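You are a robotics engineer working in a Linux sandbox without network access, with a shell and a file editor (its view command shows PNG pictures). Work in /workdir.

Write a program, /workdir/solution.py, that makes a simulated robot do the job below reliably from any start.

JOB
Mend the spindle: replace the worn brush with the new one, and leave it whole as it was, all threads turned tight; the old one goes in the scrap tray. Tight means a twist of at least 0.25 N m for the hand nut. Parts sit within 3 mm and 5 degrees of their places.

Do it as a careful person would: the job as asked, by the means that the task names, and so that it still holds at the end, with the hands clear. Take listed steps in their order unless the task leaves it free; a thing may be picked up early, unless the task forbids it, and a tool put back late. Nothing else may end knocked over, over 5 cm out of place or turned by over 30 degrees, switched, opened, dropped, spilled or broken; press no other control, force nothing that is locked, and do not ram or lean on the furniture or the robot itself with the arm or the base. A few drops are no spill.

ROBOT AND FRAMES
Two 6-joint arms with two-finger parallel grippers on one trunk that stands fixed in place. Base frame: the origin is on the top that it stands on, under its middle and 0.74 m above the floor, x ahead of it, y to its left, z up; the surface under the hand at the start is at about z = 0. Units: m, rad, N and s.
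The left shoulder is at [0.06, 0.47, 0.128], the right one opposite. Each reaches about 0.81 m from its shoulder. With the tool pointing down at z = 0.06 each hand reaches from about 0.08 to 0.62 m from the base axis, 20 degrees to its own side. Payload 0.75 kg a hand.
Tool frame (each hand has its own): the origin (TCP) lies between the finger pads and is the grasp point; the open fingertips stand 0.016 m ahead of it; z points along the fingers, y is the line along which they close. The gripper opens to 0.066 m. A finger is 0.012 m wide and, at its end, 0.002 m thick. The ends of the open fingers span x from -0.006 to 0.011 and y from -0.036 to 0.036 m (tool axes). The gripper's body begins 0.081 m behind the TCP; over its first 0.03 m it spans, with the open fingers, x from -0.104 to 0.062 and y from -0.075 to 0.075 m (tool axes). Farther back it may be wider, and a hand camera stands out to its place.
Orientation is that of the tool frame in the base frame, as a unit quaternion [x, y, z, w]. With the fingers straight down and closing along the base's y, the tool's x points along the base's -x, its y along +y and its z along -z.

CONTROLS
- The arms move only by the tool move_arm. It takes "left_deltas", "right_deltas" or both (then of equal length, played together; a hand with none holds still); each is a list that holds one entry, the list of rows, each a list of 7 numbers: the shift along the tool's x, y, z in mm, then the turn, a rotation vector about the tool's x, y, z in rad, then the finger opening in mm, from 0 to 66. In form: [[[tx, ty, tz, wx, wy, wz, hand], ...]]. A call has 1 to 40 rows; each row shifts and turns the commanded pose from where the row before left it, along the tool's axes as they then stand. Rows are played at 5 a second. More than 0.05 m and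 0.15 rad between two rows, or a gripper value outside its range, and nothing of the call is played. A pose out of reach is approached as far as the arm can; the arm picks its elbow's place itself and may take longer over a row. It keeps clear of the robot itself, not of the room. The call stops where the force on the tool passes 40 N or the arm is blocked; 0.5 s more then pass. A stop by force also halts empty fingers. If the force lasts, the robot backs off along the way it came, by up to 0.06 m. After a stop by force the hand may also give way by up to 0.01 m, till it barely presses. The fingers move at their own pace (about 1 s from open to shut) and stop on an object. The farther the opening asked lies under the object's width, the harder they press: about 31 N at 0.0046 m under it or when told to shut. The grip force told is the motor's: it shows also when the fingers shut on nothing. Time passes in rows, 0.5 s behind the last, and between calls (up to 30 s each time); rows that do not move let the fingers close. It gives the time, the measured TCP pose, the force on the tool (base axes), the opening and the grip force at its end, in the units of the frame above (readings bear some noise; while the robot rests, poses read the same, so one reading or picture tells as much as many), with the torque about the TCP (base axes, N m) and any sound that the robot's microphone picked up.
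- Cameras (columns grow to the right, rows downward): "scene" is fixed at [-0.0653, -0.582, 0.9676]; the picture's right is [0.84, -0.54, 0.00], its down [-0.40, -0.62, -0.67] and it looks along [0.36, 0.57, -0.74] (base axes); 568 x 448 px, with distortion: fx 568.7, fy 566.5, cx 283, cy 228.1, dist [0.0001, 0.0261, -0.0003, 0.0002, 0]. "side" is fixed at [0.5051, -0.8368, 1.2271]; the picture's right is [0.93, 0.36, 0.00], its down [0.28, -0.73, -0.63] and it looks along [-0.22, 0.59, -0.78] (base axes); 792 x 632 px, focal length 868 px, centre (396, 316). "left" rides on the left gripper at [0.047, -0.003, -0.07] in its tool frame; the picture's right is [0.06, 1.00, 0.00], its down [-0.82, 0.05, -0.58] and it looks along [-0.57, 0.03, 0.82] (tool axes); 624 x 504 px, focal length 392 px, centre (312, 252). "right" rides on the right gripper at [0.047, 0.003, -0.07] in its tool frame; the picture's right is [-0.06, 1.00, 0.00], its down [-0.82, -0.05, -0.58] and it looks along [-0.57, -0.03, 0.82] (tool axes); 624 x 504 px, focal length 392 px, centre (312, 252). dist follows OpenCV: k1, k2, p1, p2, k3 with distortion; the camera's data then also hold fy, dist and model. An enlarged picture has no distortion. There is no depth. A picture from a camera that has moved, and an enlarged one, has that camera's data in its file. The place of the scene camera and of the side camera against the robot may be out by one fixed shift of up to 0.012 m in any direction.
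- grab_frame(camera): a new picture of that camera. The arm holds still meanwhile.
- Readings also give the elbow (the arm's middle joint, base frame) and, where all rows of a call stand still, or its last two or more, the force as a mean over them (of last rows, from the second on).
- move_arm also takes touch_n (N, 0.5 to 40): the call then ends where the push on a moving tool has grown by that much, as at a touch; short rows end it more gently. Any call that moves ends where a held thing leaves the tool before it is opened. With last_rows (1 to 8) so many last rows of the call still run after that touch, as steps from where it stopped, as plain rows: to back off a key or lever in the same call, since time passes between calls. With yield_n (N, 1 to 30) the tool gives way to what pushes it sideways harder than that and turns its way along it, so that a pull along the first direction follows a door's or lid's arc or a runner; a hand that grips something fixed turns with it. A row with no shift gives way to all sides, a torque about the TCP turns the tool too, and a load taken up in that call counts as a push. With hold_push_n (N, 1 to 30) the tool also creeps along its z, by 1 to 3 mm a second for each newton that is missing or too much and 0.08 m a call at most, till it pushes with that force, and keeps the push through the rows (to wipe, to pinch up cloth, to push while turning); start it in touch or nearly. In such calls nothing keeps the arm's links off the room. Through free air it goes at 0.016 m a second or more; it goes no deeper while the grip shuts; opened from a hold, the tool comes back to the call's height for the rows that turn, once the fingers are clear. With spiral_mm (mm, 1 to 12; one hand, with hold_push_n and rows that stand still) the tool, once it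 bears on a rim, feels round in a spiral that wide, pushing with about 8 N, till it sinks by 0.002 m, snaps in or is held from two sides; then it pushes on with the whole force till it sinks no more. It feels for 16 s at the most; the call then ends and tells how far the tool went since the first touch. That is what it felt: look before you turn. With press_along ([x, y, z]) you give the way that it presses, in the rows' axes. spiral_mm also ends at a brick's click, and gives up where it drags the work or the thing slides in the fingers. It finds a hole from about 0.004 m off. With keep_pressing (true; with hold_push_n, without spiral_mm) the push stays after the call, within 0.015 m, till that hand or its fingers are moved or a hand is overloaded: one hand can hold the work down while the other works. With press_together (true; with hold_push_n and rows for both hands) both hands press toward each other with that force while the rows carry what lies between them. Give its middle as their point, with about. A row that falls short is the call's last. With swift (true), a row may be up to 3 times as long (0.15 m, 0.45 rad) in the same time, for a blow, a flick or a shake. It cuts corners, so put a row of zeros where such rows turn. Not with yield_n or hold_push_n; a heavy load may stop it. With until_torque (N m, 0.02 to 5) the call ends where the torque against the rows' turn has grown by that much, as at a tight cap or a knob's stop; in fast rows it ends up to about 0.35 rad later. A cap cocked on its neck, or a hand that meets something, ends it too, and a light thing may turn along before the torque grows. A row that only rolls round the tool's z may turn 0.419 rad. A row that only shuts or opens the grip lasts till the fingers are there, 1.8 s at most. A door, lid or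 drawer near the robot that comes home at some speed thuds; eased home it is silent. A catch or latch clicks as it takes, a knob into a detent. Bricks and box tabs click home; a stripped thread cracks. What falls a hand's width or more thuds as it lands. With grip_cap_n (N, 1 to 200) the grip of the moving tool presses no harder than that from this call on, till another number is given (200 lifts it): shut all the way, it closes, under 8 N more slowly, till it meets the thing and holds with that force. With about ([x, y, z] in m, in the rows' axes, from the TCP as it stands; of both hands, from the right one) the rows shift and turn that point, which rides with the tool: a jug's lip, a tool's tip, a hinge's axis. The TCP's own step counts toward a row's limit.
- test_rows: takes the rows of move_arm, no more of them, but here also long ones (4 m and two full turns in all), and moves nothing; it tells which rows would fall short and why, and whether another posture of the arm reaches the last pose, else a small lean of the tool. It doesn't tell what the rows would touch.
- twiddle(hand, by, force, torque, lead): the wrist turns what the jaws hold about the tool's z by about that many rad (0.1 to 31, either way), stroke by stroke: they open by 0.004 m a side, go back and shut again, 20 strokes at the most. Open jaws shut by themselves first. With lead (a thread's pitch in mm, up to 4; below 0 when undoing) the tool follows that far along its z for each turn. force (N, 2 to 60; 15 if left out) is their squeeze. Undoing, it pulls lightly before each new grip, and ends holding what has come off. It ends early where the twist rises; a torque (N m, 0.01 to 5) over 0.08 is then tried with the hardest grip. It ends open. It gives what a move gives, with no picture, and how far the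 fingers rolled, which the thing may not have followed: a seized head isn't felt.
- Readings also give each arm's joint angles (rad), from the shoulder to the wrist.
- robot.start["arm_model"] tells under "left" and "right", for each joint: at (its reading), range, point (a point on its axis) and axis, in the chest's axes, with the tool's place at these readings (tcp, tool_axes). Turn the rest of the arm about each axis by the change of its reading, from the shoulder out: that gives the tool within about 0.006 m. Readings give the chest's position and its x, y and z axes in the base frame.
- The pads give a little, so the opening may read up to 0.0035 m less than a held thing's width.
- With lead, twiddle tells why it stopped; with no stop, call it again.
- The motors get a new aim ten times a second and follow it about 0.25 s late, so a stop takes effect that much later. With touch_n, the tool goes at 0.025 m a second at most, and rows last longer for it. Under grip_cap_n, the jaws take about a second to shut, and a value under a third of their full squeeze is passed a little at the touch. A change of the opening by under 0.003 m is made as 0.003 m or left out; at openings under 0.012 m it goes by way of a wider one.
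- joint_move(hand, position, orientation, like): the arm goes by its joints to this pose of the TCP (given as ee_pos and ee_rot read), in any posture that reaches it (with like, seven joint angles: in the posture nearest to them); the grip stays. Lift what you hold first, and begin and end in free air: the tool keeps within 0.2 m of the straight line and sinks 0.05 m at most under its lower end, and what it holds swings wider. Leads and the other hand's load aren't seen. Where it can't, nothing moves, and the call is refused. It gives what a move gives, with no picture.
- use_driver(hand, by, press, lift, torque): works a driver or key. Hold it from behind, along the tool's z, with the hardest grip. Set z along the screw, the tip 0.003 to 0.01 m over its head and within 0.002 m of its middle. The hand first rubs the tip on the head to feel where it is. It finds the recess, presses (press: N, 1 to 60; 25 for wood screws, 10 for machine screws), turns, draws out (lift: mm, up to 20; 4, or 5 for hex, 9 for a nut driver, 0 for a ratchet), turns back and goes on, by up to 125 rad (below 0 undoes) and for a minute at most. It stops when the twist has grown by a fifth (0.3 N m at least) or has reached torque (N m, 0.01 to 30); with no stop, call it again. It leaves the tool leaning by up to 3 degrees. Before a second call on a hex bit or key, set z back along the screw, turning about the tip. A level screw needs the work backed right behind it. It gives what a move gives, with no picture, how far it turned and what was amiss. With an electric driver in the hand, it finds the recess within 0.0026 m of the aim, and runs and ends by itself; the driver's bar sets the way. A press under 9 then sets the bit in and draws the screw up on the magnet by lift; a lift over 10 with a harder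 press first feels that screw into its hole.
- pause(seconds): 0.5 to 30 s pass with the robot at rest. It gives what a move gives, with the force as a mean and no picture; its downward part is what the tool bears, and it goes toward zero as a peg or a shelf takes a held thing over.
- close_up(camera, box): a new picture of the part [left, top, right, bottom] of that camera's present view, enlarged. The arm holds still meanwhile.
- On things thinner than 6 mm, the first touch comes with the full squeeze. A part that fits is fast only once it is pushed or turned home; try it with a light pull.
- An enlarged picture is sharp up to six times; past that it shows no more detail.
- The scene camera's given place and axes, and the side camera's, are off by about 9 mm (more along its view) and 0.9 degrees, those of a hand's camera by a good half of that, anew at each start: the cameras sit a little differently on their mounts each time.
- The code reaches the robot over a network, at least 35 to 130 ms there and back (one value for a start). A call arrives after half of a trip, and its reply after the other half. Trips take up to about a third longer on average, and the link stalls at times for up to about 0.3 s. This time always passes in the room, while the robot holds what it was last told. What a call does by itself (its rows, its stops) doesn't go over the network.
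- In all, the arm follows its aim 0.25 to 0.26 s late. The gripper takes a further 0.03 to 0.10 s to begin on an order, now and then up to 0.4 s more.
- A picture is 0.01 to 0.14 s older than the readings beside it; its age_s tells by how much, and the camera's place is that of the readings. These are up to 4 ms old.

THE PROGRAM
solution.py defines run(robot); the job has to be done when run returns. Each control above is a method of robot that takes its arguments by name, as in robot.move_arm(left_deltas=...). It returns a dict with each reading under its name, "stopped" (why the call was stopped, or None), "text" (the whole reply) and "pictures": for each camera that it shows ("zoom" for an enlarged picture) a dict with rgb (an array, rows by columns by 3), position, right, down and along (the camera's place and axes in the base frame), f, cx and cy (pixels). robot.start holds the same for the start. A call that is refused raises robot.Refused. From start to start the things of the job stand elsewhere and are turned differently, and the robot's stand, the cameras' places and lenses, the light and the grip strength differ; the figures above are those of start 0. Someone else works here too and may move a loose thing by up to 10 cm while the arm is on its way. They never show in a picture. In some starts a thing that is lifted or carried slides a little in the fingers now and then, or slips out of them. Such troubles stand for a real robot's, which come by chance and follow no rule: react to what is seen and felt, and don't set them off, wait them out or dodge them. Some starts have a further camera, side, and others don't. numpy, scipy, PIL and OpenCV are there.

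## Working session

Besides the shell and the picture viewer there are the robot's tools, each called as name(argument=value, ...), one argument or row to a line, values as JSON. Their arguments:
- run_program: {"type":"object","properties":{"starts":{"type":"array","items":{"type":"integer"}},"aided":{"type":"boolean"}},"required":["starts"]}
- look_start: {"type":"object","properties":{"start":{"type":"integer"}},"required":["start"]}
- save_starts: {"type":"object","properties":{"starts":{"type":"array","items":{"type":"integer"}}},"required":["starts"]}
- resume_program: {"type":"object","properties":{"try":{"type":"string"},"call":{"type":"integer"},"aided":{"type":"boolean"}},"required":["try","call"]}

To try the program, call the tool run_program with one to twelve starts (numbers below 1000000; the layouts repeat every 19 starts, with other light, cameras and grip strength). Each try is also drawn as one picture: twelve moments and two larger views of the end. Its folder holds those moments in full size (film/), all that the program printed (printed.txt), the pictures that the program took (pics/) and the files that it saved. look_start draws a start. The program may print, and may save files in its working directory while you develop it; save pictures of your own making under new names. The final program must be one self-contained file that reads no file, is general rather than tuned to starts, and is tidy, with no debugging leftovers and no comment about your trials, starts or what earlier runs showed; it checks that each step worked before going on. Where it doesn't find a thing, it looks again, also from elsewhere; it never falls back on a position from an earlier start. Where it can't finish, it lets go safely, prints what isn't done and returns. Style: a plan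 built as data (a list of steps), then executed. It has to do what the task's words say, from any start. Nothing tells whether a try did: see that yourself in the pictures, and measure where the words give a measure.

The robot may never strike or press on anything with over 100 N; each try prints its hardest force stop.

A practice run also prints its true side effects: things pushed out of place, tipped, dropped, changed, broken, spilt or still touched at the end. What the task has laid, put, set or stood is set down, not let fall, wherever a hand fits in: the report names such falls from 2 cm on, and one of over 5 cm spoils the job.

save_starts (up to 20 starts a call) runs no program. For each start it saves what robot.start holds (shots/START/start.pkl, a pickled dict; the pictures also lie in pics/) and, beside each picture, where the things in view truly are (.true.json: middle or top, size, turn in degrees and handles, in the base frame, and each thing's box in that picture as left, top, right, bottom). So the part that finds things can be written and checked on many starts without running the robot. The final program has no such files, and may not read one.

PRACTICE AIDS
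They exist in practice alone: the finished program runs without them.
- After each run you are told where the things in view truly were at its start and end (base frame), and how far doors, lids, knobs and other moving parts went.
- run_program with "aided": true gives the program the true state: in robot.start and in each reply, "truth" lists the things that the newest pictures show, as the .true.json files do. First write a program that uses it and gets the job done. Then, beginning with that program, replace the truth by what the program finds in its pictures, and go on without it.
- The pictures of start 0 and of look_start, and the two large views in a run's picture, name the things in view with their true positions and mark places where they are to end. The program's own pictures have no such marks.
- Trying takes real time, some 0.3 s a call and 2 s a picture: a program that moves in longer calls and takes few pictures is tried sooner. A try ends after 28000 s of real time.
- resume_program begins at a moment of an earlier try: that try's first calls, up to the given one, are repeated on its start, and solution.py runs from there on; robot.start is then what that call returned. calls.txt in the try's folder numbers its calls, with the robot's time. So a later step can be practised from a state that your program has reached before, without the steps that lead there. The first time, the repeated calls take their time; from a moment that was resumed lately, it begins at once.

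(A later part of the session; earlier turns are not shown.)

```bash
cd /workdir && cat src/a_head.py src/b_model.py src/d_arm.py
```

```text
import cv2
import numpy as np
from scipy.spatial.transform import Rotation

MM = 0.001
UP = np.array([0.0, 0.0, 1.0])


# ---------------------------------------------------------------- geometry

def unit(v):
    return v / (np.linalg.norm(v, axis=-1, keepdims=True) + 1e-12)


def turn(rotvec):
    return Rotation.from_rotvec(rotvec).as_matrix()


def rotvec(matrix):
    return Rotation.from_matrix(matrix).as_rotvec()


def swing(a, b):
    """The smallest rotation that takes direction a to direction b."""
    axis = np.cross(a, b)
    return turn(unit(axis) * np.arctan2(np.linalg.norm(axis), a @ b))


def heading(angle):
    return np.array([np.cos(angle), np.sin(angle), 0.0])


def flat(v):
    return np.array([v[0], v[1], 0.0])


class Pose:
    """A place p and axes R. a @ b chains poses; a(points) maps points."""

    def __init__(self, p=(0, 0, 0), R=None):
        self.p = np.array(p, float)
        self.R = np.eye(3) if R is None else np.array(R, float)

    def __matmul__(self, other):
        return Pose(self(other.p), self.R @ other.R)

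    def __call__(self, points):
        return np.asarray(points) @ self.R.T + self.p

    @property
    def inv(self):
        return Pose(-self.R.T @ self.p, self.R.T)

    @property
    def axis(self):
        return self.R[:, 2]

    def raised(self, height):
        return Pose(self.p + height * self.axis, self.R)

    def shifted(self, offset):
        return Pose(self.p + offset, self.R)


# ---------------------------------------------------------------- the parts

BLACK, GREY, CREAM, RED = (38, 37, 36), (56, 55, 53), (165, 160, 135), (140, 50, 52)
STEEL, BRASS, BLUE = (150, 150, 150), (150, 105, 25), (45, 70, 105)
WOOD, STRAW, BRISTLE = (160, 114, 66), (152, 116, 66), (112, 84, 46)
TABLE, YELLOW, HOLE = (122, 96, 72), (165, 125, 20), (30, 24, 18)


class Solid:
    """An upright cylinder, or an eight-sided prism, of a part (sizes in mm)."""

    def __init__(self, radius, low, high, colour, crisp=True, sides=0):
        self.radius, self.low, self.high = radius * MM, low * MM, high * MM
        self.colour, self.crisp, self.sides = colour, crisp, sides


def hub(colour):
    return [Solid(25.3, -0.1, 17.9, colour), Solid(18.1, 17.9, 30.5, colour), Solid(6.1, -0.2, 30.6, HOLE)]


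def brush(bristles, core, wood):
    return [Solid(50, 1, 14.5, bristles, False), Solid(43, 14, 16.2, core, False), Solid(24.9, 16.2, 18.1, wood),
            Solid(18.1, 18.1, 30.5, wood), Solid(6.1, -0.2, 30.6, HOLE)]


SHAPES = {
    "base": [Solid(55, 0, 10, BLUE, False), Solid(22, 10, 34, BLUE, False),
             Solid(22, 34, 40, STEEL), Solid(5.8, 40, 177, STEEL), Solid(4.5, 177, 180, STEEL)],
    "worn brush": brush(BLACK, GREY, BLACK),
    "new brush": brush(BRISTLE, STRAW, WOOD),
    "spacer": [Solid(19.2, 0, 14.1, BRASS), Solid(6.2, -0.1, 14.2, HOLE)],
    "felt disc": [Solid(51, 0, 17.7, RED), *hub(BLACK)],
    "cotton mop": [Solid(51, 0, 17.7, CREAM), *hub(BLACK)],
    "clamp flange": [Solid(28.5, 0, 4, STEEL), Solid(15.7, 4, 16.9, STEEL), Solid(6.2, -0.1, 17, HOLE)],
    "hand nut": [Solid(11.7, 0, 5.9, STEEL), Solid(20.6, 5.9, 20.5, BLACK, sides=8),
                 Solid(6.2, -0.1, 20.6, HOLE)],
}
SEAT = {"base": 0.0, "worn brush": 40.2 * MM, "new brush": 40.2 * MM, "spacer": 70.8 * MM,
        "felt disc": 85 * MM, "cotton mop": 115.5 * MM, "clamp flange": 146 * MM,
        "hand nut": 162.9 * MM}


def stack_shape(names):
    """The solids of the base and of these parts, seated on it."""
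    return [Solid(s.radius / MM, (s.low + SEAT[n]) / MM, (s.high + SEAT[n]) / MM,
                  s.colour, s.crisp, s.sides)
            for n in ["base", *names] for s in SHAPES[n]]


def cast(solids, origin, rays, up):
    """For each ray in the solids' frame: the distance to the first hit, and its colour lit from up."""
    origin = np.broadcast_to(origin, rays.shape)
    depth = np.full(len(rays), np.inf)
    colour = np.zeros((len(rays), 3))
    safe = np.where(np.abs(rays[:, 2]) < 1e-9, 1e-9, rays[:, 2])
    a = (rays[:, :2] ** 2).sum(1) + 1e-12
    b = (origin[:, :2] * rays[:, :2]).sum(1)
    c = (origin[:, :2] ** 2).sum(1)
    for s in solids:
        if s.sides:
            angles = (np.arange(s.sides // 2) + 0.5) * 2 * np.pi / s.sides
            normals = np.array([np.cos(angles), np.sin(angles)])
            half = s.radius * np.cos(np.pi / s.sides)
            speed, start = rays[:, :2] @ normals + 1e-12, origin[:, :2] @ normals
            t0, t1 = (-half - start) / speed, (half - start) / speed
            enter, leave = np.minimum(t0, t1).max(1), np.maximum(t0, t1).min(1)
        else:
            root = np.sqrt(np.maximum(b * b - a * (c - s.radius ** 2), 0))
            enter, leave = (-b - root) / a, (-b + root) / a
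        z0, z1 = (s.low - origin[:, 2]) / safe, (s.high - origin[:, 2]) / safe
        cap = np.minimum(z0, z1)
        first = np.maximum(enter, cap)
        hit = (first < np.minimum(leave, np.maximum(z0, z1))) & (first > 0) & (first < depth)
        outward = unit((origin[hit] + first[hit, None] * rays[hit])[:, :2])
        lit = np.where(cap[hit] > enter[hit], -np.sign(safe[hit]) * up[2], outward @ up[:2])
        depth[hit] = first[hit]
        colour[hit] = (0.73 + 0.26 * lit[:, None]) * s.colour
    return depth, colour


def outline(solids, eye):
    """Points and tangents on the rims of the solids and on their sides as seen from eye."""
    points, tangents = [], []

    def segment(a, b, count):
        u = (np.arange(count)[:, None] + 1.0) / (count + 1)
        points.append(a + u * (b - a))
        tangents.append(np.tile(unit(b - a), (count, 1)))

    for s in solids:
        if not s.crisp:
            continue
        low, high = UP * s.low, UP * s.high
        count = int(np.clip((s.high - s.low) / (1.2 * MM), 0, 50))
        if s.sides:
            corners = [s.radius * heading(2 * np.pi * k / s.sides) for k in range(s.sides + 1)]
            for a, b in zip(corners, corners[1:]):
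                segment(a + low, b + low, 8)
                segment(a + high, b + high, 8)
                segment(a + low, a + high, count)
            continue
        angles = np.linspace(0, 2 * np.pi, int(30 + 2000 * s.radius), endpoint=False)
        ring = np.c_[np.cos(angles), np.sin(angles), 0 * angles]
        for level in (low, high):
            points.append(s.radius * ring + level)
            tangents.append(np.cross(UP, ring))
        away = np.hypot(eye[0], eye[1])
        if away > 1.2 * s.radius and count:
            for sign in (-1, 1):
                side = s.radius * heading(np.arctan2(eye[1], eye[0]) + sign * np.arccos(s.radius / away))
                segment(side + low, side + high, count)
    return np.vstack(points), np.vstack(tangents)



# ---------------------------------------------------------------- the arms

OPEN = 66.0
DOWNWARD = np.diag([-1.0, 1.0, -1.0])


class Trouble(Exception):
    """A step did not work."""


class OutOfReach(Trouble):
    """A move was not begun, because the arm can't follow it."""


def aim(yaw, tilt):
    """Tool axes that point down, tilted by tilt toward the heading yaw."""
    return turn(UP * yaw) @ turn([0, -tilt, 0]) @ DOWNWARD


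def lattice(*spans):
    return np.stack(np.meshgrid(*spans), -1).reshape(-1, 3) * MM


# Points on the outside of the open hand, in tool axes: fingers, camera, body and wrist.
HAND = np.vstack([lattice([-3, 7], [-35, 35], [16, 5]), lattice([-12, 19], [-45, -33, 33, 45], [-33]),
                  lattice([32, 62], [-15, 15], [-66]),
                  lattice(np.linspace(-104, 62, 12), np.linspace(-75, 75, 11), [-81, -111]),
                  lattice([-45, 0, 45], [-45, -15, 15, 45], [-140, -170, -200, -230])])


class Chain:
    """The six joints of an arm, as its model tells them."""

    def __init__(self, model, chest):
        self.live = [k for k, axis in enumerate(model["axis"]) if any(axis)]
        self.at, self.limits, points, axes = (np.array(model[key], float)[self.live]
                                              for key in ("at", "range", "point", "axis"))
        self.points, self.axes = points + chest, unit(axes)
        self.end = Pose(chest + model["tcp"], turn(rotvec(np.transpose(model["tool_axes"]))))

    def frames(self, joints):
        """The tool's pose, and each joint's point and axis."""
        pose, points, axes = Pose(), [], []
        for point, axis, R in zip(self.points, self.axes, turn(self.axes * (joints - self.at)[:, None])):
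            points.append(pose(point))
            axes.append(pose.R @ axis)
            pose = pose @ Pose(point - R @ point, R)
        return pose @ self.end, np.array(points), np.array(axes)


def leverage(tool, points, axes):
    """How a tool shifts and turns (its own axes) with each of the arm's errors: six joint offsets,
    two leans of its foot and three sags (degrees), a shift of the tool (mm) and a turn of
    its camera (degrees)."""
    points, axes = np.r_[points, points[[0, 0]]], np.r_[axes, np.eye(3)[:2]]
    moved = np.cross(axes, tool.p - points)
    J = np.c_[moved @ tool.R, axes @ tool.R].T * np.radians(1)
    bent = [1, 2, 4]
    return np.c_[J, J[:, bent] * -moved[bent, 2] / 0.3, np.diag([MM] * 3 + [np.radians(1)] * 3)]


def corrected(read, levers, errors):
    twist = levers[:, :len(errors)] @ errors
    return read @ Pose(twist[:3], turn(twist[3:]))


ERROR_SPREAD = [0.5, 0.5, 0.5, 2.5, 2.5, 3, 0.6, 0.6, 0.3, 0.3, 0.3, 1, 1, 2, 0.7, 0.7, 0.7]


# The joints are soft. Each sags (rad for a metre of lever) and, when it moves, trails its aim
# by its friction (rad, and rad for a metre of lever).
SAG = np.array([0, 0.04, 0.018, 0.012, 0.012, 0])
FRICTION = np.array([[0.001, 0.0015, 0.007, 0.0015, 0.003, 0.0005], [0, 0.022, 0, 0, 0, 0]])


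def dragged(drag, step):
    """Which way friction holds each joint back (-1 to 1) after it has moved by step."""
    return drag + (np.sign(step) - drag) * (1 - np.exp(-np.abs(step) / 0.004))


class Sighting:
    """An upright thing as a hand saw it, kept so that it can be placed anew with better errors."""

    def __init__(self, arm, fit, height):
        self.read, self.levers, self.joints, self.height = arm.read_tool, arm.levers, arm.joints, height
        self.seen = corrected(self.read, self.levers, arm.errors).inv @ fit.pose
        away = np.linalg.norm(fit.pose(UP * height) - arm.camera.p)
        self.spread = np.r_[np.hypot(fit.spread[:3], 0.3 + 4 * away), np.hypot(fit.spread[[4, 3]], 0.2)]

    def pose(self, errors):
        return corrected(self.read, self.levers, errors) @ self.seen

    def place(self, errors):
        return self.pose(errors)(UP * self.height) - UP * self.height

    def misfit(self, errors, place):
        pose = self.pose(errors)
        shift = pose(UP * self.height) - UP * self.height - place
        return np.r_[shift / MM, np.degrees(pose.axis[:2])] / self.spread


class Arm:
    """One arm with its camera. It learns its own errors from what it sees, and its poses
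    are corrected for them."""

    def __init__(self, robot, side):
        self.robot, self.side, self.fingers = robot, side, OPEN
        self.chain = Chain(robot.start["arm_model"][side], np.array(robot.start["chest position"]))
        self.shoulder = self.chain.points[1]
        self.errors, self.drag, self.spindle = np.zeros(len(ERROR_SPREAD)), np.zeros(6), None
        self.spindle_sightings, self.table_sightings = [], []
        self.read(robot.start)
        self.lens = robot.start["pictures"][side]
        self.told_mount = self.read_tool.inv @ View(self.lens).pose
        self.mount, self.mount_share = fit_mount([(self.lens, self.opening)], self.told_mount)

    def read(self, reply):
        def get(name):
            return reply[f"{self.side}_{name}"]
        self.read_tool = Pose(get("ee_pos"), Rotation.from_quat(get("ee_rot")).as_matrix())
        self.force = np.array(reply.get(f"{self.side}_mean force", get("ft_force")))
        self.torque, self.opening = np.array(get("wrist_torque")), get("opening")
        self.joints = np.array(get("joint angles"))[self.chain.live]
        self.levers, self.reply = leverage(*self.chain.frames(self.joints)), reply
        return reply

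    @property
    def tool(self):
        return corrected(self.read_tool, self.levers, self.errors[:-3])

    @property
    def camera(self):
        return corrected(self.read_tool, self.levers, self.errors) @ self.mount

    def learn(self):
        """Fit the arm's errors and the spindle's place to all that this hand has seen upright."""
        def residuals(x):
            place = self.spindle + np.r_[x[-2:], 0] * MM
            return np.concatenate([s.misfit(x[:-2], place) for s in self.spindle_sightings]
                                  + [s.misfit(x[:-2], 0)[2:] for s in self.table_sightings])

        x, _ = solve(residuals, np.r_[self.errors, 0, 0], ERROR_SPREAD + [100, 100], 4.0, 3)
        self.errors, self.spindle = x[:-2], self.spindle + np.r_[x[-2:], 0] * MM

    def shaft(self):
        """The spindle's place, as seen from the postures most like the present one."""
        weights = [(0.02 + np.sum((s.joints - self.joints) ** 2 * [1, 1, 1, 1, 1, 0.1])) ** -2
                   / np.sum(s.spread[:2] ** 2) for s in self.spindle_sightings]
        return np.average([s.place(self.errors) for s in self.spindle_sightings], 0, weights)

    def bearing(self, point):
        return np.arctan2(point[1] - self.shoulder[1], point[0] - self.shoulder[0])

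    def distance(self, point):
        return np.linalg.norm(flat(point - self.shoulder))

    def point(self, bearing, distance, height):
        return flat(self.shoulder) + distance * heading(bearing) + UP * height

    def look(self, point=None, radius=0.0):
        """A picture from the hand camera, enlarged about point if one is given."""
        size, f = np.array(self.lens["rgb"].shape[1::-1]), self.lens["f"]
        local = UP if point is None else self.camera.inv(point)
        half = size / size[1] * max(f * radius / abs(local[2]), size[1] / 12)
        if point is None or half[1] > 0.45 * size[1]:
            picture = self.robot.grab_frame(camera=self.side)["pictures"][self.side]
        else:
            centre = np.array([self.lens["cx"], self.lens["cy"]]) + f * local[:2] / abs(local[2])
            centre = np.clip(centre, half, size - half)
            box = [int(v) for v in np.round(np.r_[centre - half, centre + half])]
            picture = self.robot.close_up(camera=self.side, box=box)["pictures"]["zoom"]
        view = View(picture)
        self.read_tool = view.pose @ self.told_mount.inv
        view.pose = self.camera
        mask_fingers(view, view.pose @ self.mount.inv, self.opening)
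        return view

    def path(self, start, goal, stride):
        """Poses from start to goal that swing round the shoulder, as the arm does."""
        sweep = self.bearing(goal.p) - self.bearing(start.p)

        def about(angle):
            return Pose(self.shoulder, turn(UP * angle)) @ Pose(-self.shoulder)

        near = about(-sweep) @ goal
        twist = rotvec(start.R.T @ near.R)
        length = np.hypot(np.linalg.norm(near.p - start.p),
                          sweep * max(self.distance(start.p), self.distance(goal.p)))
        count = int(max(1, np.ceil(length / stride), np.ceil((np.linalg.norm(twist) + abs(sweep)) / 0.12)))
        return [about(u * sweep) @ Pose(start.p + u * (near.p - start.p), start.R @ turn(u * twist))
                for u in np.arange(1, count + 1) / count]

    def reach(self, goal, joints, anchor):
        """The joints near these that bring the tool to goal."""
        weight = np.array([1, 1, 1, 0.2, 0.2, 0.2])
        low, high = self.chain.limits.T + [[0, 0, 0.25, 0, 0, 0], [0] * 6]
        for _ in range(15):
            read, points, axes = self.chain.frames(joints)
            tool = corrected(anchor @ read, leverage(read, points, axes), self.errors[:-3])
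            miss = weight * np.r_[goal.p - tool.p, rotvec(goal.R @ tool.R.T)]
            J = weight[:, None] * np.c_[np.cross(axes, tool.p - points), axes].T
            step = np.linalg.solve(J.T @ J + 1e-6 * np.eye(6), J.T @ miss)
            if np.abs(step).max() < 2e-4:
                break
            joints = np.clip(joints + step / max(1, 4 * np.abs(step).max()), low, high)
        if np.linalg.norm(miss) > 8 * MM:
            raise OutOfReach(f"the {self.side} hand can't reach {np.round(goal.p, 2)}")
        return joints

    def trace(self, goals, stride):
        """The joints along the way through these goals."""
        poses, postures = [self.tool], [self.joints]
        anchor = self.read_tool @ self.chain.frames(self.joints)[0].inv
        for goal in goals:
            poses += self.path(poses[-1], goal, stride)
        for pose in poses[1:]:
            postures.append(self.reach(pose, postures[-1], anchor))
        return np.array(postures)

    def softness(self, joints):
        """Each joint's sag and friction in this posture."""
        tool, points, axes = self.chain.frames(joints)
        lever = -np.cross(axes, tool.p - points)[:, 2]
        return SAG * lever, FRICTION[0] + FRICTION[1] * np.abs(lever)

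    def rows(self, postures):
        """Rows that lead the joints through these postures, allowing for sag and friction.
        Gives the rows and the drag at their end."""
        drag, aims, rows = self.drag, [], []
        for step, joints in zip(np.diff(postures, axis=0, prepend=postures[:1]), postures):
            drag = dragged(drag, step)
            sag, friction = self.softness(joints)
            aims.append(self.chain.frames(joints - sag + drag * friction)[0])
        for step in (a.inv @ b for a, b in zip(aims, aims[1:])):
            parts = int(1 + max(np.linalg.norm(step.p) / 0.048, np.linalg.norm(rotvec(step.R)) / 0.145))
            rows += [[*(step.p / MM / parts), *(rotvec(step.R) / parts), self.fingers]] * parts
        return rows, drag

    def still(self, count):
        return [[0, 0, 0, 0, 0, 0, self.fingers]] * count

    def play(self, rows, **options):
        """Play the rows; gives the reason if the call was stopped."""
        for first in range(0, len(rows), 40):
            chunk, before = [[float(v) for v in row] for row in rows[first:first + 40]], self.joints
            reply = self.read(self.robot.move_arm(**{f"{self.side}_deltas": [chunk]}, **options))
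            self.drag = dragged(self.drag, self.joints - before)
            if reply["stopped"]:
                return reply["stopped"]
        return None

    def move(self, *goals, stride=0.03, **options):
        postures = self.trace(goals, stride)
        rows, drag = self.rows(postures)
        stopped = self.play(rows + self.still(1), **options)
        if not stopped:
            stuck = np.exp(-np.abs(np.diff(postures, axis=0)).sum(0) / 0.01)
            self.drag = np.clip(drag + stuck * (postures[-1] - self.joints) / self.softness(self.joints)[1], -1, 1)
        return stopped

    def miss(self, goal):
        """How far (m) the tool is from goal, with its lean counted in and its heading left out."""
        tool = self.tool
        return np.linalg.norm(np.r_[goal.p - tool.p, 0.05 * rotvec(goal.R @ tool.R.T)[:2]])

    def settle(self, goal, within=1.0 * MM, tries=4):
        """Correct for the joints' sag and friction till the tool is at goal."""
        for _ in range(tries):
            if self.miss(goal) < within:
                break
            self.move(goal)

    def downward(self):
        """The way straight down, in the axes of the rows."""
        start, end = (self.chain.frames(joints)[0] for joints in self.trace([self.tool.shifted(-0.02 * UP)], 0.04))
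        return [float(v) for v in unit(start.inv(end.p))]

    def press(self, force, rows, **options):
        """Through the rows, creep straight down till the tool pushes with this force."""
        return self.play(rows, hold_push_n=force, press_along=self.downward(), **options)

    def roll_rows(self, angle, step=0.41, rise=0.0):
        """Rows that turn a downward tool by angle about the vertical, and raise it."""
        count = int(np.ceil(abs(angle) / step))
        return [[0, 0, -rise / MM / count, 0, 0, -angle / count, self.fingers]] * count

    @property
    def roll(self):
        """How far the wrist has turned a downward tool about the vertical."""
        return self.joints[5] * np.sign(self.chain.axes[5] @ -self.chain.end.axis)

    def grip(self, opening, **options):
        self.fingers = float(opening)
        return self.play(self.still(1), **options)
```

```bash
cd /workdir && cat src/c_vision.py
```

```text
# ---------------------------------------------------------------- seeing

def tones(rgb):
    """Log brightness and two log colour ratios: a colour cast only shifts them."""
    r, g, b = np.moveaxis(np.log(np.asarray(rgb, np.float32) + 12), -1, 0)
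    return np.stack([(r + g + b) / 3, 2.5 * (r - g), 1.5 * (g - b)], -1)


class View:
    """A picture with its camera. free marks the pixels that the own fingers leave open."""

    def __init__(self, picture, pose=None):
        self.f, self.centre = picture["f"], np.array([picture["cx"], picture["cy"]])
        self.rgb = np.ascontiguousarray(picture["rgb"][..., :3])
        if picture.get("dist") is not None:
            def lens(fy):
                return np.array([[self.f, 0, self.centre[0]], [0, fy, self.centre[1]], [0, 0, 1]])
            self.rgb = cv2.undistort(self.rgb, lens(picture.get("fy", self.f)),
                                     np.array(picture["dist"], float), None, lens(self.f))
        axes = np.c_[picture["right"], picture["down"], picture["along"]]
        self.pose = pose or Pose(picture["position"], turn(rotvec(axes)))
        self.size = np.array(self.rgb.shape[1::-1])
        self.free = np.ones(self.rgb.shape[:2], np.uint8)
        self.soft = np.sqrt(cv2.GaussianBlur(self.rgb.astype(np.float32), (0, 0), 0.9) + 4)

    def project(self, points):
        local = self.pose.inv(points)
        return self.centre + self.f * local[..., :2] / np.maximum(local[..., 2:], 1e-3)

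    def rays(self, pixels):
        xy = (np.asarray(pixels, float) - self.centre) / self.f
        return unit(np.concatenate([xy, np.ones_like(xy[..., :1])], -1)) @ self.pose.R.T

    def on_plane(self, pixels, height):
        rays = self.rays(pixels)
        return self.pose.p + rays * (height - self.pose.p[2]) / np.minimum(rays[..., 2:], -1e-3)

    def shows(self, pixels, margin=3):
        inside = np.all((pixels > margin) & (pixels < self.size - margin), -1)
        x, y = np.moveaxis(np.clip(pixels, 0, self.size - 1).astype(int), -1, 0)
        return inside & (self.free[y, x] > 0)

    def sample(self, pixels):
        x, y = np.moveaxis((pixels - 0.5).astype(np.float32), -1, 0)
        return cv2.remap(self.soft, x.copy(), y.copy(), cv2.INTER_LINEAR, borderMode=cv2.BORDER_REPLICATE)

    def normals(self, points, tangents):
        along = unit(self.project(points + 1e-4 * tangents) - self.project(points))
        return np.c_[along[:, 1], -along[:, 0]]

    def find_edges(self, pixels, normals, reach, sign):
        """The offset along each normal of the best edge (brighter ahead where sign > 0).
        A long search is blurred, so that it passes over fine lines."""
        pitch = max(0.5, reach / 12)
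        count = int(np.ceil(reach / pitch)) + 3
        steps = np.arange(-count, count + 1) * pitch
        line = self.sample(pixels[:, None] + steps[:, None] * normals[:, None])
        if reach > 4:
            line = cv2.GaussianBlur(line, (9, 1), reach / pitch / 8, borderType=cv2.BORDER_REPLICATE)
        change, steps = line[:, 2:] - line[:, :-2], steps[1:-1]
        power = np.linalg.norm(change, axis=2)
        peak = (power[:, 1:-1] >= power[:, :-2]) & (power[:, 1:-1] > power[:, 2:])
        peak &= change[:, 1:-1].sum(2) * sign[:, None] >= 0
        score = peak * np.minimum(power[:, 1:-1], 2.5) * np.exp(-(steps[1:-1] / reach) ** 2)
        best, rows = score.argmax(1) + 1, np.arange(len(score))
        before, at, after = (power[rows, best + k] for k in (-1, 0, 1))
        offset = steps[best] + 0.5 * pitch * (before - after) / np.minimum(before - 2 * at + after, -1e-6)
        return offset, (score.max(1) > 0) & (at > 0.2)


def paint(view, pixels, things, floor=None):
    """Distance and expected colour at these pixels for things = [(solids, pose), ...]."""
    rays = view.rays(pixels)
    depth, colour = np.full(len(rays), np.inf), np.zeros((len(rays), 3))
    owner = np.full(len(rays), -1)
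    if floor is not None:
        colour[:] = floor
    for k, (solids, pose) in enumerate(things):
        d, c = cast(solids, pose.inv(view.pose.p), rays @ pose.R, UP @ pose.R)
        nearer = d < depth
        depth[nearer], colour[nearer], owner[nearer] = d[nearer], c[nearer], k
    return depth, colour, owner


def model_edges(view, solids, pose, others=()):
    """The edges of a part that this view should show: points, pixels, normals, contrast sign."""
    local, tangents = outline(solids, pose.inv(view.pose.p))
    pixels = view.project(pose(local))
    keep = view.shows(pixels)
    local, tangents, pixels = local[keep], tangents[keep], pixels[keep]
    points = pose(local)
    normals = view.normals(points, tangents @ pose.R.T)
    away = np.linalg.norm(points - view.pose.p, axis=1)
    things = [(solids, pose), *others]
    gap = normals * 0.25 * MM * view.f / away[:, None]
    d0, c0, k0 = paint(view, pixels - gap, things)
    d1, c1, k1 = paint(view, pixels + gap, things)
    seen = (paint(view, pixels, things)[0] > away - 1.5 * MM) & (np.maximum(d0, d1) > away - 1.5 * MM)
    known = (k0 >= 0) & (k1 >= 0)
    contrast = tones(c1) - tones(c0)
    keep = seen & ((k0 == 0) | (k1 == 0)) & (~known | (np.linalg.norm(contrast, axis=1) > 0.15))
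    sign = np.where(known & (np.abs(contrast[:, 0]) > 0.55), np.sign(contrast[:, 0]), 0)
    return local[keep], pixels[keep], normals[keep], sign[keep]


def nudged(pose, x, pivot):
    """pose shifted by x[:3] (mm) and turned by x[3:] (degrees) about its own point pivot."""
    R = pose.R @ turn(np.radians(x[3:]))
    return Pose(pose(pivot + x[:3] * MM) - R @ pivot, R)


def solve(residuals, x, spread, scale, rounds=4):
    """Robust least squares from x, with a prior of this spread about zero."""
    prior = np.diag(1.0 / np.asarray(spread, float) ** 2)
    for _ in range(rounds):
        r = residuals(x)
        J = np.stack([(residuals(x + 1e-3 * e) - r) / 1e-3 for e in np.eye(len(x))], 1)
        weight = 0.5 / (1 + (r / scale) ** 2)
        information = J.T @ (J * weight[:, None]) + prior
        x = x - np.linalg.solve(information, J.T @ (weight * r) + prior @ x)
    return x, np.sqrt(np.diag(np.linalg.inv(information)))


class Fit:
    """A measured pose, the share of the expected edges found there, and its uncertainty."""

    def __init__(self, pose, share, count, spread):
        self.pose, self.share, self.count, self.spread = pose, share, count, spread

    def good(self, share=0.5):
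        return self.share >= share and self.count >= 25


def track(views, solids, pose, shift=10.0, lean=3.0, others=(), reach=2.5):
    """Pull a part's model onto the edges in the views. shift (mm) and lean (degrees) are the
    doubt in the given pose; reach (mm) is how far the first edge search goes."""
    pivot = UP * np.mean([s.high for s in solids if s.crisp])
    spin = 30.0 if any(s.sides for s in solids) else 1e-3
    x, doubt = np.zeros(6), np.full(6, np.inf)
    for share in (1, 1, 1, 0.7, 0.5, 0.3, 0.15, 0)[0 if reach > 2 else 2:]:
        now, matches, total = nudged(pose, x, pivot), [], 0
        for view in views:
            local, pixels, normals, sign = model_edges(view, solids, now, others)
            if len(local) < 3:
                continue
            per_mm = MM * view.f / np.linalg.norm(now(pivot) - view.pose.p)
            offset, found = view.find_edges(pixels, normals, max(2.0, share * reach * per_mm, 0.4 * per_mm), sign)
            target = pixels + offset[:, None] * normals
            matches.append((view, local[found], target[found], normals[found], max(1.0, per_mm / 3)))
            total += len(local)
        if sum(len(m[1]) for m in matches) < 12:
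            return Fit(pose, 0.0, 0, doubt)

        def residuals(y):
            at = nudged(pose, y, pivot)
            return np.concatenate([((v.project(at(P)) - q) * n).sum(1) / k for v, P, q, n, k in matches])

        x, doubt = solve(residuals, x, [shift] * 3 + [lean, lean, spin], 0.5 + reach * share)
    close = int((np.abs(residuals(x)) < 1.0).sum())
    return Fit(nudged(pose, x, pivot), close / total, close, doubt)


def match(view, solids, pose, reach, others=(), floor=TABLE, zooms=(0.9, 1.0, 1.1)):
    """Slide a drawing of the part over the picture, up to reach (m) from pose.
    Gives the best place and its correlation."""
    corners = pose(np.array([s.radius * heading(a) + UP * z for s in solids
                             for z in (s.low, s.high) for a in np.arange(8) * np.pi / 4]))
    middle = corners.mean(0)
    away = np.linalg.norm(middle - view.pose.p)
    pixels = view.project(corners)
    step = max(1.0, np.sqrt(np.prod(np.ptp(pixels, axis=0))) / 70)
    size = np.round(view.size / step).astype(int)
    step = view.size / size
    free = cv2.resize(view.free.astype(np.float32), tuple(size), interpolation=cv2.INTER_AREA)
    image = tones(cv2.resize(view.rgb, tuple(size), interpolation=cv2.INTER_AREA))
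    span = int(min(reach * view.f / away / step[0], size.max())) + 1
    best = (-1.0, pose)
    for zoom in zooms:
        trial = pose.shifted((middle - view.pose.p) * (zoom - 1))
        box = view.project(corners + trial.p - pose.p) / step
        low = np.maximum(box.min(0) - 8, -span).astype(int)
        high = np.minimum(box.max(0) + 8, size + span).astype(int)
        if np.any(high - low < 8):
            continue
        grid = np.stack(np.meshgrid(np.arange(low[0], high[0]), np.arange(low[1], high[1])), -1)
        _, colour, owner = paint(view, (grid.reshape(-1, 2) + 0.5) * step, [(solids, trial), *others], floor)
        owner = owner.reshape(grid.shape[:2])
        drawing = cv2.GaussianBlur(tones(colour.reshape(*owner.shape, 3)), (0, 0), 0.6)
        weight = (owner == 0).astype(np.float32)
        rim = cv2.dilate(weight, cv2.getStructuringElement(cv2.MORPH_ELLIPSE, (13, 13)))
        weight = np.maximum(weight, 0.7 * rim * ((owner > 0) | (floor is not None))).astype(np.float32)
        if weight.sum() < 30:
            continue
        shift = np.float32([[1, 0, span - low[0]], [0, 1, span - low[1]]])
        window = tuple(high - low + 2 * span)
        valid, scene = cv2.warpAffine(free, shift, window), cv2.warpAffine(image, shift, window)

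        def slide(a, b):
            return cv2.matchTemplate(np.float32(a), np.float32(b), cv2.TM_CCORR).astype(float)

        area = np.maximum(slide(valid, weight), 1e-3)
        cross = seen = drawn = 0
        for k in range(3):
            a, b = scene[..., k] - image[..., k].mean(), drawing[..., k] - drawing[..., k].mean()
            sum_a, sum_b = slide(valid * a, weight), slide(valid, weight * b)
            cross += slide(valid * a, weight * b) - sum_a * sum_b / area
            seen += slide(valid * a * a, weight) - sum_a ** 2 / area
            drawn += slide(valid, weight * b * b) - sum_b ** 2 / area
        seen, drawn = np.maximum(seen, 1e-3 * area), np.maximum(drawn, 1e-3 * area)
        score = cross / np.maximum(np.sqrt(seen * drawn), 0.4 * (seen + drawn))
        score *= np.minimum(1, area / (0.5 * weight.sum())) * (area > 0.2 * weight.sum())
        y, x = np.unravel_index(score.argmax(), score.shape)
        if score[y, x] > best[0]:
            centre = view.project(middle)
            R = swing(view.rays(centre), view.rays(centre + (np.array([x, y]) - span) * step))
            moved = middle + trial.p - pose.p - view.pose.p
            best = (float(score[y, x]), trial.shifted(R @ moved - moved))
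    return best[1], best[0]


def refine(view, solids, pose, others=()):
    """The best fit from near pose. Close rims are easily taken for each other, so it starts
    from several depths and heights."""
    ray = unit(pose(UP * max(s.high for s in solids) / 2) - view.pose.p)
    fits = []
    for depth, height in [(0, 0), (4, 0), (-4, 0), (2, -2), (8, -2), (-2, -3), (2, 2), (8, 1)]:
        fit = track([view], solids, pose.shifted(ray * depth * MM).raised(height * MM), 5, 2, others,
                    1.5 if fits else 2.5)
        fits.append(track([view], solids, fit.pose, 30, 15, others, 1.5))
        if len(fits) >= 3 and any(fit.good(0.85) for fit in fits):
            break
    return max(fits, key=lambda fit: fit.share)


def locate(view, solids, guess, reach, others=(), floor=None):
    """The pose of a part that stands upright within reach (m) of guess."""
    near = refine(view, solids, guess, others) if reach <= 5 * MM else None
    if near and near.good(0.75):
        return near
    pose, _ = match(view, solids, guess, max(reach, 0.02), others, floor)
    pose, _ = match(view, solids, pose, 0.01, others, floor, (0.95, 1.0, 1.05))
    for _ in range(2):
        fit = track([view], solids, pose, 20, 5, others, 5)
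        pose = fit.pose
        if fit.good(0.65):
            break
    fit = refine(view, solids, pose, others)
    return near if near and near.share > fit.share else fit


def identify(view, solids, guesses, reach, others):
    """In which of these poses a part lies, within reach (m). Gives the fit and how alike the colours are."""
    rough = sorted((match(view, solids, guess, reach, others) for guess in guesses), key=lambda item: -item[1])
    fits = [locate(view, solids, pose, 0.01, others, TABLE) for pose, _ in rough[:4]]
    return max(((fit, match(view, solids, fit.pose, 0, others, zooms=(1.0,))[1]) for fit in fits),
               key=lambda item: item[0].share + item[1])


def candidates(view, solids):
    """Places on the table where this view may show an upright part: [(correlation, place), ...]."""
    found = []
    for u in np.stack(np.meshgrid(np.arange(5) + 0.5, np.arange(4) + 0.5), -1).reshape(-1, 2) / [5, 4]:
        guess = flat(view.on_plane(u * view.size, max(s.high for s in solids) / 2))
        if on_bench(guess, 0.15):
            cell = 0.75 * view.size[0] / 5 / view.f * np.linalg.norm(guess - view.pose.p)
            for reach in (cell, 0.02):
                pose, score = match(view, solids, Pose(guess), reach, zooms=(1.0,))
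                middle = pose(UP * max(s.high for s in solids) / 2)
                guess = flat(view.on_plane(view.project(middle), middle[2] - pose.p[2]))
                if score < 0.3 or not on_bench(guess):
                    break
            else:
                found.append((score, guess))
    return sorted(found, key=lambda item: -item[0])


# The table within the arms' reach, as a grid of cells.
CELL = 5 * MM
BENCH = np.stack(np.meshgrid(np.arange(-0.1, 0.75, CELL), np.arange(-0.95, 0.95, CELL), [0.0]), -1)[:, :, 0]
TRAY_SIDE, TRAY_RIM, TRAY_FLOOR = 0.15, 0.026, 0.004


def on_bench(point, margin=0.0):
    return bool(np.all((point[:2] > BENCH[0, 0, :2] - margin) & (point[:2] < BENCH[-1, -1, :2] + margin)))


def cell_of(points):
    """The index of the cells under these points."""
    index = np.round((points - BENCH[0, 0]) / CELL).astype(int)
    return np.clip(index[..., 1], 0, BENCH.shape[0] - 1), np.clip(index[..., 0], 0, BENCH.shape[1] - 1)


def bench_tones(view, height=0.0):
    """For each cell: its tones at this height less those of the bare table, and whether it shows."""
    pixels = view.project(BENCH + UP * height)
    shown = view.shows(pixels) & (view.pose.inv(BENCH)[..., 2] > 0.05)
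    seen = tones(view.sample(pixels) ** 2 - 4)
    brown = shown & (np.linalg.norm((seen - tones(TABLE))[..., 1:], axis=-1) < 0.35)
    return seen - (np.median(seen[brown], 0) if brown.sum() > 200 else tones(TABLE)), shown


def is_bare(tone):
    return (np.linalg.norm(tone[..., 1:], axis=-1) < 0.15) & (tone[..., 0] > -0.7) & (tone[..., 0] < 0.3)


def is_yellow(tone):
    return (tone[..., 2] > 0.6) & (np.abs(tone[..., 1]) < 0.45)


def is_white(tone):
    return (tone[..., 0] > 0.3) & (tone[..., 1] < -0.15)


def clearance(blocked):
    """For each cell, how far it is to the nearest patch of blocked cells."""
    patches = cv2.morphologyEx(blocked.astype(np.uint8), cv2.MORPH_OPEN, np.ones((2, 2), np.uint8))
    return np.minimum(cv2.distanceTransform(1 - patches, cv2.DIST_L2, 5) * CELL, 1.0)


def find_tray(views):
    """The middle of the yellow square in these views, and the share of it that shows."""
    evidence = np.zeros(BENCH.shape[:2], np.float32)
    for view in views:
        (foot, foot_shown), (rim, rim_shown) = bench_tones(view, 0.003), bench_tones(view, TRAY_RIM - 0.003)
        evidence += foot_shown & rim_shown & is_yellow(foot) & is_yellow(rim)
        evidence -= foot_shown & is_bare(foot) | rim_shown & is_bare(rim)
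    offsets = np.stack(np.mgrid[-22:23, -22:23], -1) * CELL
    scores = []
    for angle in np.radians(np.arange(0, 90, 5)):
        square = np.abs(offsets @ turn(UP * angle)[:2, :2]).max(-1) < TRAY_SIDE / 2
        scores.append(cv2.filter2D(np.clip(evidence, -1, 1), -1, np.float32(square / square.sum()),
                                   borderType=cv2.BORDER_CONSTANT))
    score = np.max(scores, 0)
    return BENCH[score > score.max() - 0.015].mean(0), float(score.max())


# One finger at a closed grip, in tool axes (mm): the tip's corners, and points back along its edges.
TIP_NEAR, TIP_FAR, TIP_OUTER = np.array([[6.9, 0, 16], [-3.1, 0, 16.1], [6.9, 1.55, 16]]) * MM
BACK_FAR, BACK_OUTER = np.array([[-11.8, 0, -36], [19.1, 12.75, -31]]) * MM


def finger_corners(opening, sign):
    corners = np.array([BACK_FAR, TIP_FAR, TIP_NEAR, TIP_OUTER, BACK_OUTER])
    return (corners + [0, opening / 2, 0]) * [1, sign, 1]


def mask_fingers(view, tool, opening):
    for sign in (-1, 1):
        corners = finger_corners(opening, sign)
        back = corners[[4, 0]] + [[0, sign * 0.03, -0.01], [0, sign * 0.03, -0.01]]
        polygon = view.project(tool(np.vstack([corners, back])))
        cv2.fillPoly(view.free, [np.clip(polygon, -2e4, 2e4).astype(np.int32)], 0)
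    view.free = cv2.erode(view.free, np.ones((3, 3), np.uint8), iterations=int(1 + view.f / 200))


def fit_mount(shots, mount):
    """The hand camera's true pose in the tool frame, from the outline of the fingers in
    shots = [(picture, opening), ...]. Gives the pose and the share of edges found."""
    items = []
    for picture, opening in shots:
        points, tangents, outward = [], [], []
        for sign in (-1, 1):
            corners = finger_corners(opening, sign)
            for a, b, count in zip(corners, corners[1:], (30, 16, 2, 30)):
                points.append(np.linspace(a, b, count + 2)[1:-1])
                tangents.append(np.tile(unit(b - a), (count, 1)))
                outward += [sign] * count
        items.append((View(picture, mount), np.vstack(points), np.vstack(tangents), np.array(outward)))

    view, points, tangents, outward = items[0]
    keep = view.shows(view.project(points), 25)
    normals = (view.normals(points, tangents) * outward[:, None])[keep]
    light = np.log(view.soft.sum(2))
    offsets = np.mgrid[-15:15.1:0.75, -15:15.1:0.75, -16:16.1:2].reshape(3, -1).T
    local = mount.inv(points[keep])[None] - offsets[:, None] * MM
    pixels = view.centre + view.f * local[..., :2] / local[..., 2:]
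    out, inside = (np.clip(pixels + k * normals, 0, view.size - 1).astype(int) for k in (3.5, -3.5))
    step = light[out[..., 1], out[..., 0]] - light[inside[..., 1], inside[..., 0]]
    x = np.r_[offsets[np.clip(step, -0.1, 0.3).mean(1).argmax()], 0, 0, 0]
    for reach in (7, 5, 3, 2, 2):
        matches, total = [], 0
        for view, points, tangents, outward in items:
            view.pose = nudged(mount, x, np.zeros(3))
            pixels, normals = view.project(points), view.normals(points, tangents)
            offset, found = view.find_edges(pixels, normals, reach, outward)
            found &= view.shows(pixels)
            total += view.shows(pixels).sum()
            matches.append((view, points[found], (pixels + offset[:, None] * normals)[found], normals[found]))

        def residuals(y):
            for view, *_ in matches:
                view.pose = nudged(mount, y, np.zeros(3))
            return np.concatenate([((v.project(P) - q) * n).sum(1) * 2 for v, P, q, n in matches])

        x, _ = solve(residuals, x, [5, 5, 5, 0.6, 0.6, 0.6], reach / 2.5)
    return nudged(mount, x, np.zeros(3)), float((np.abs(residuals(x)) < 1.5).sum() / total)
```

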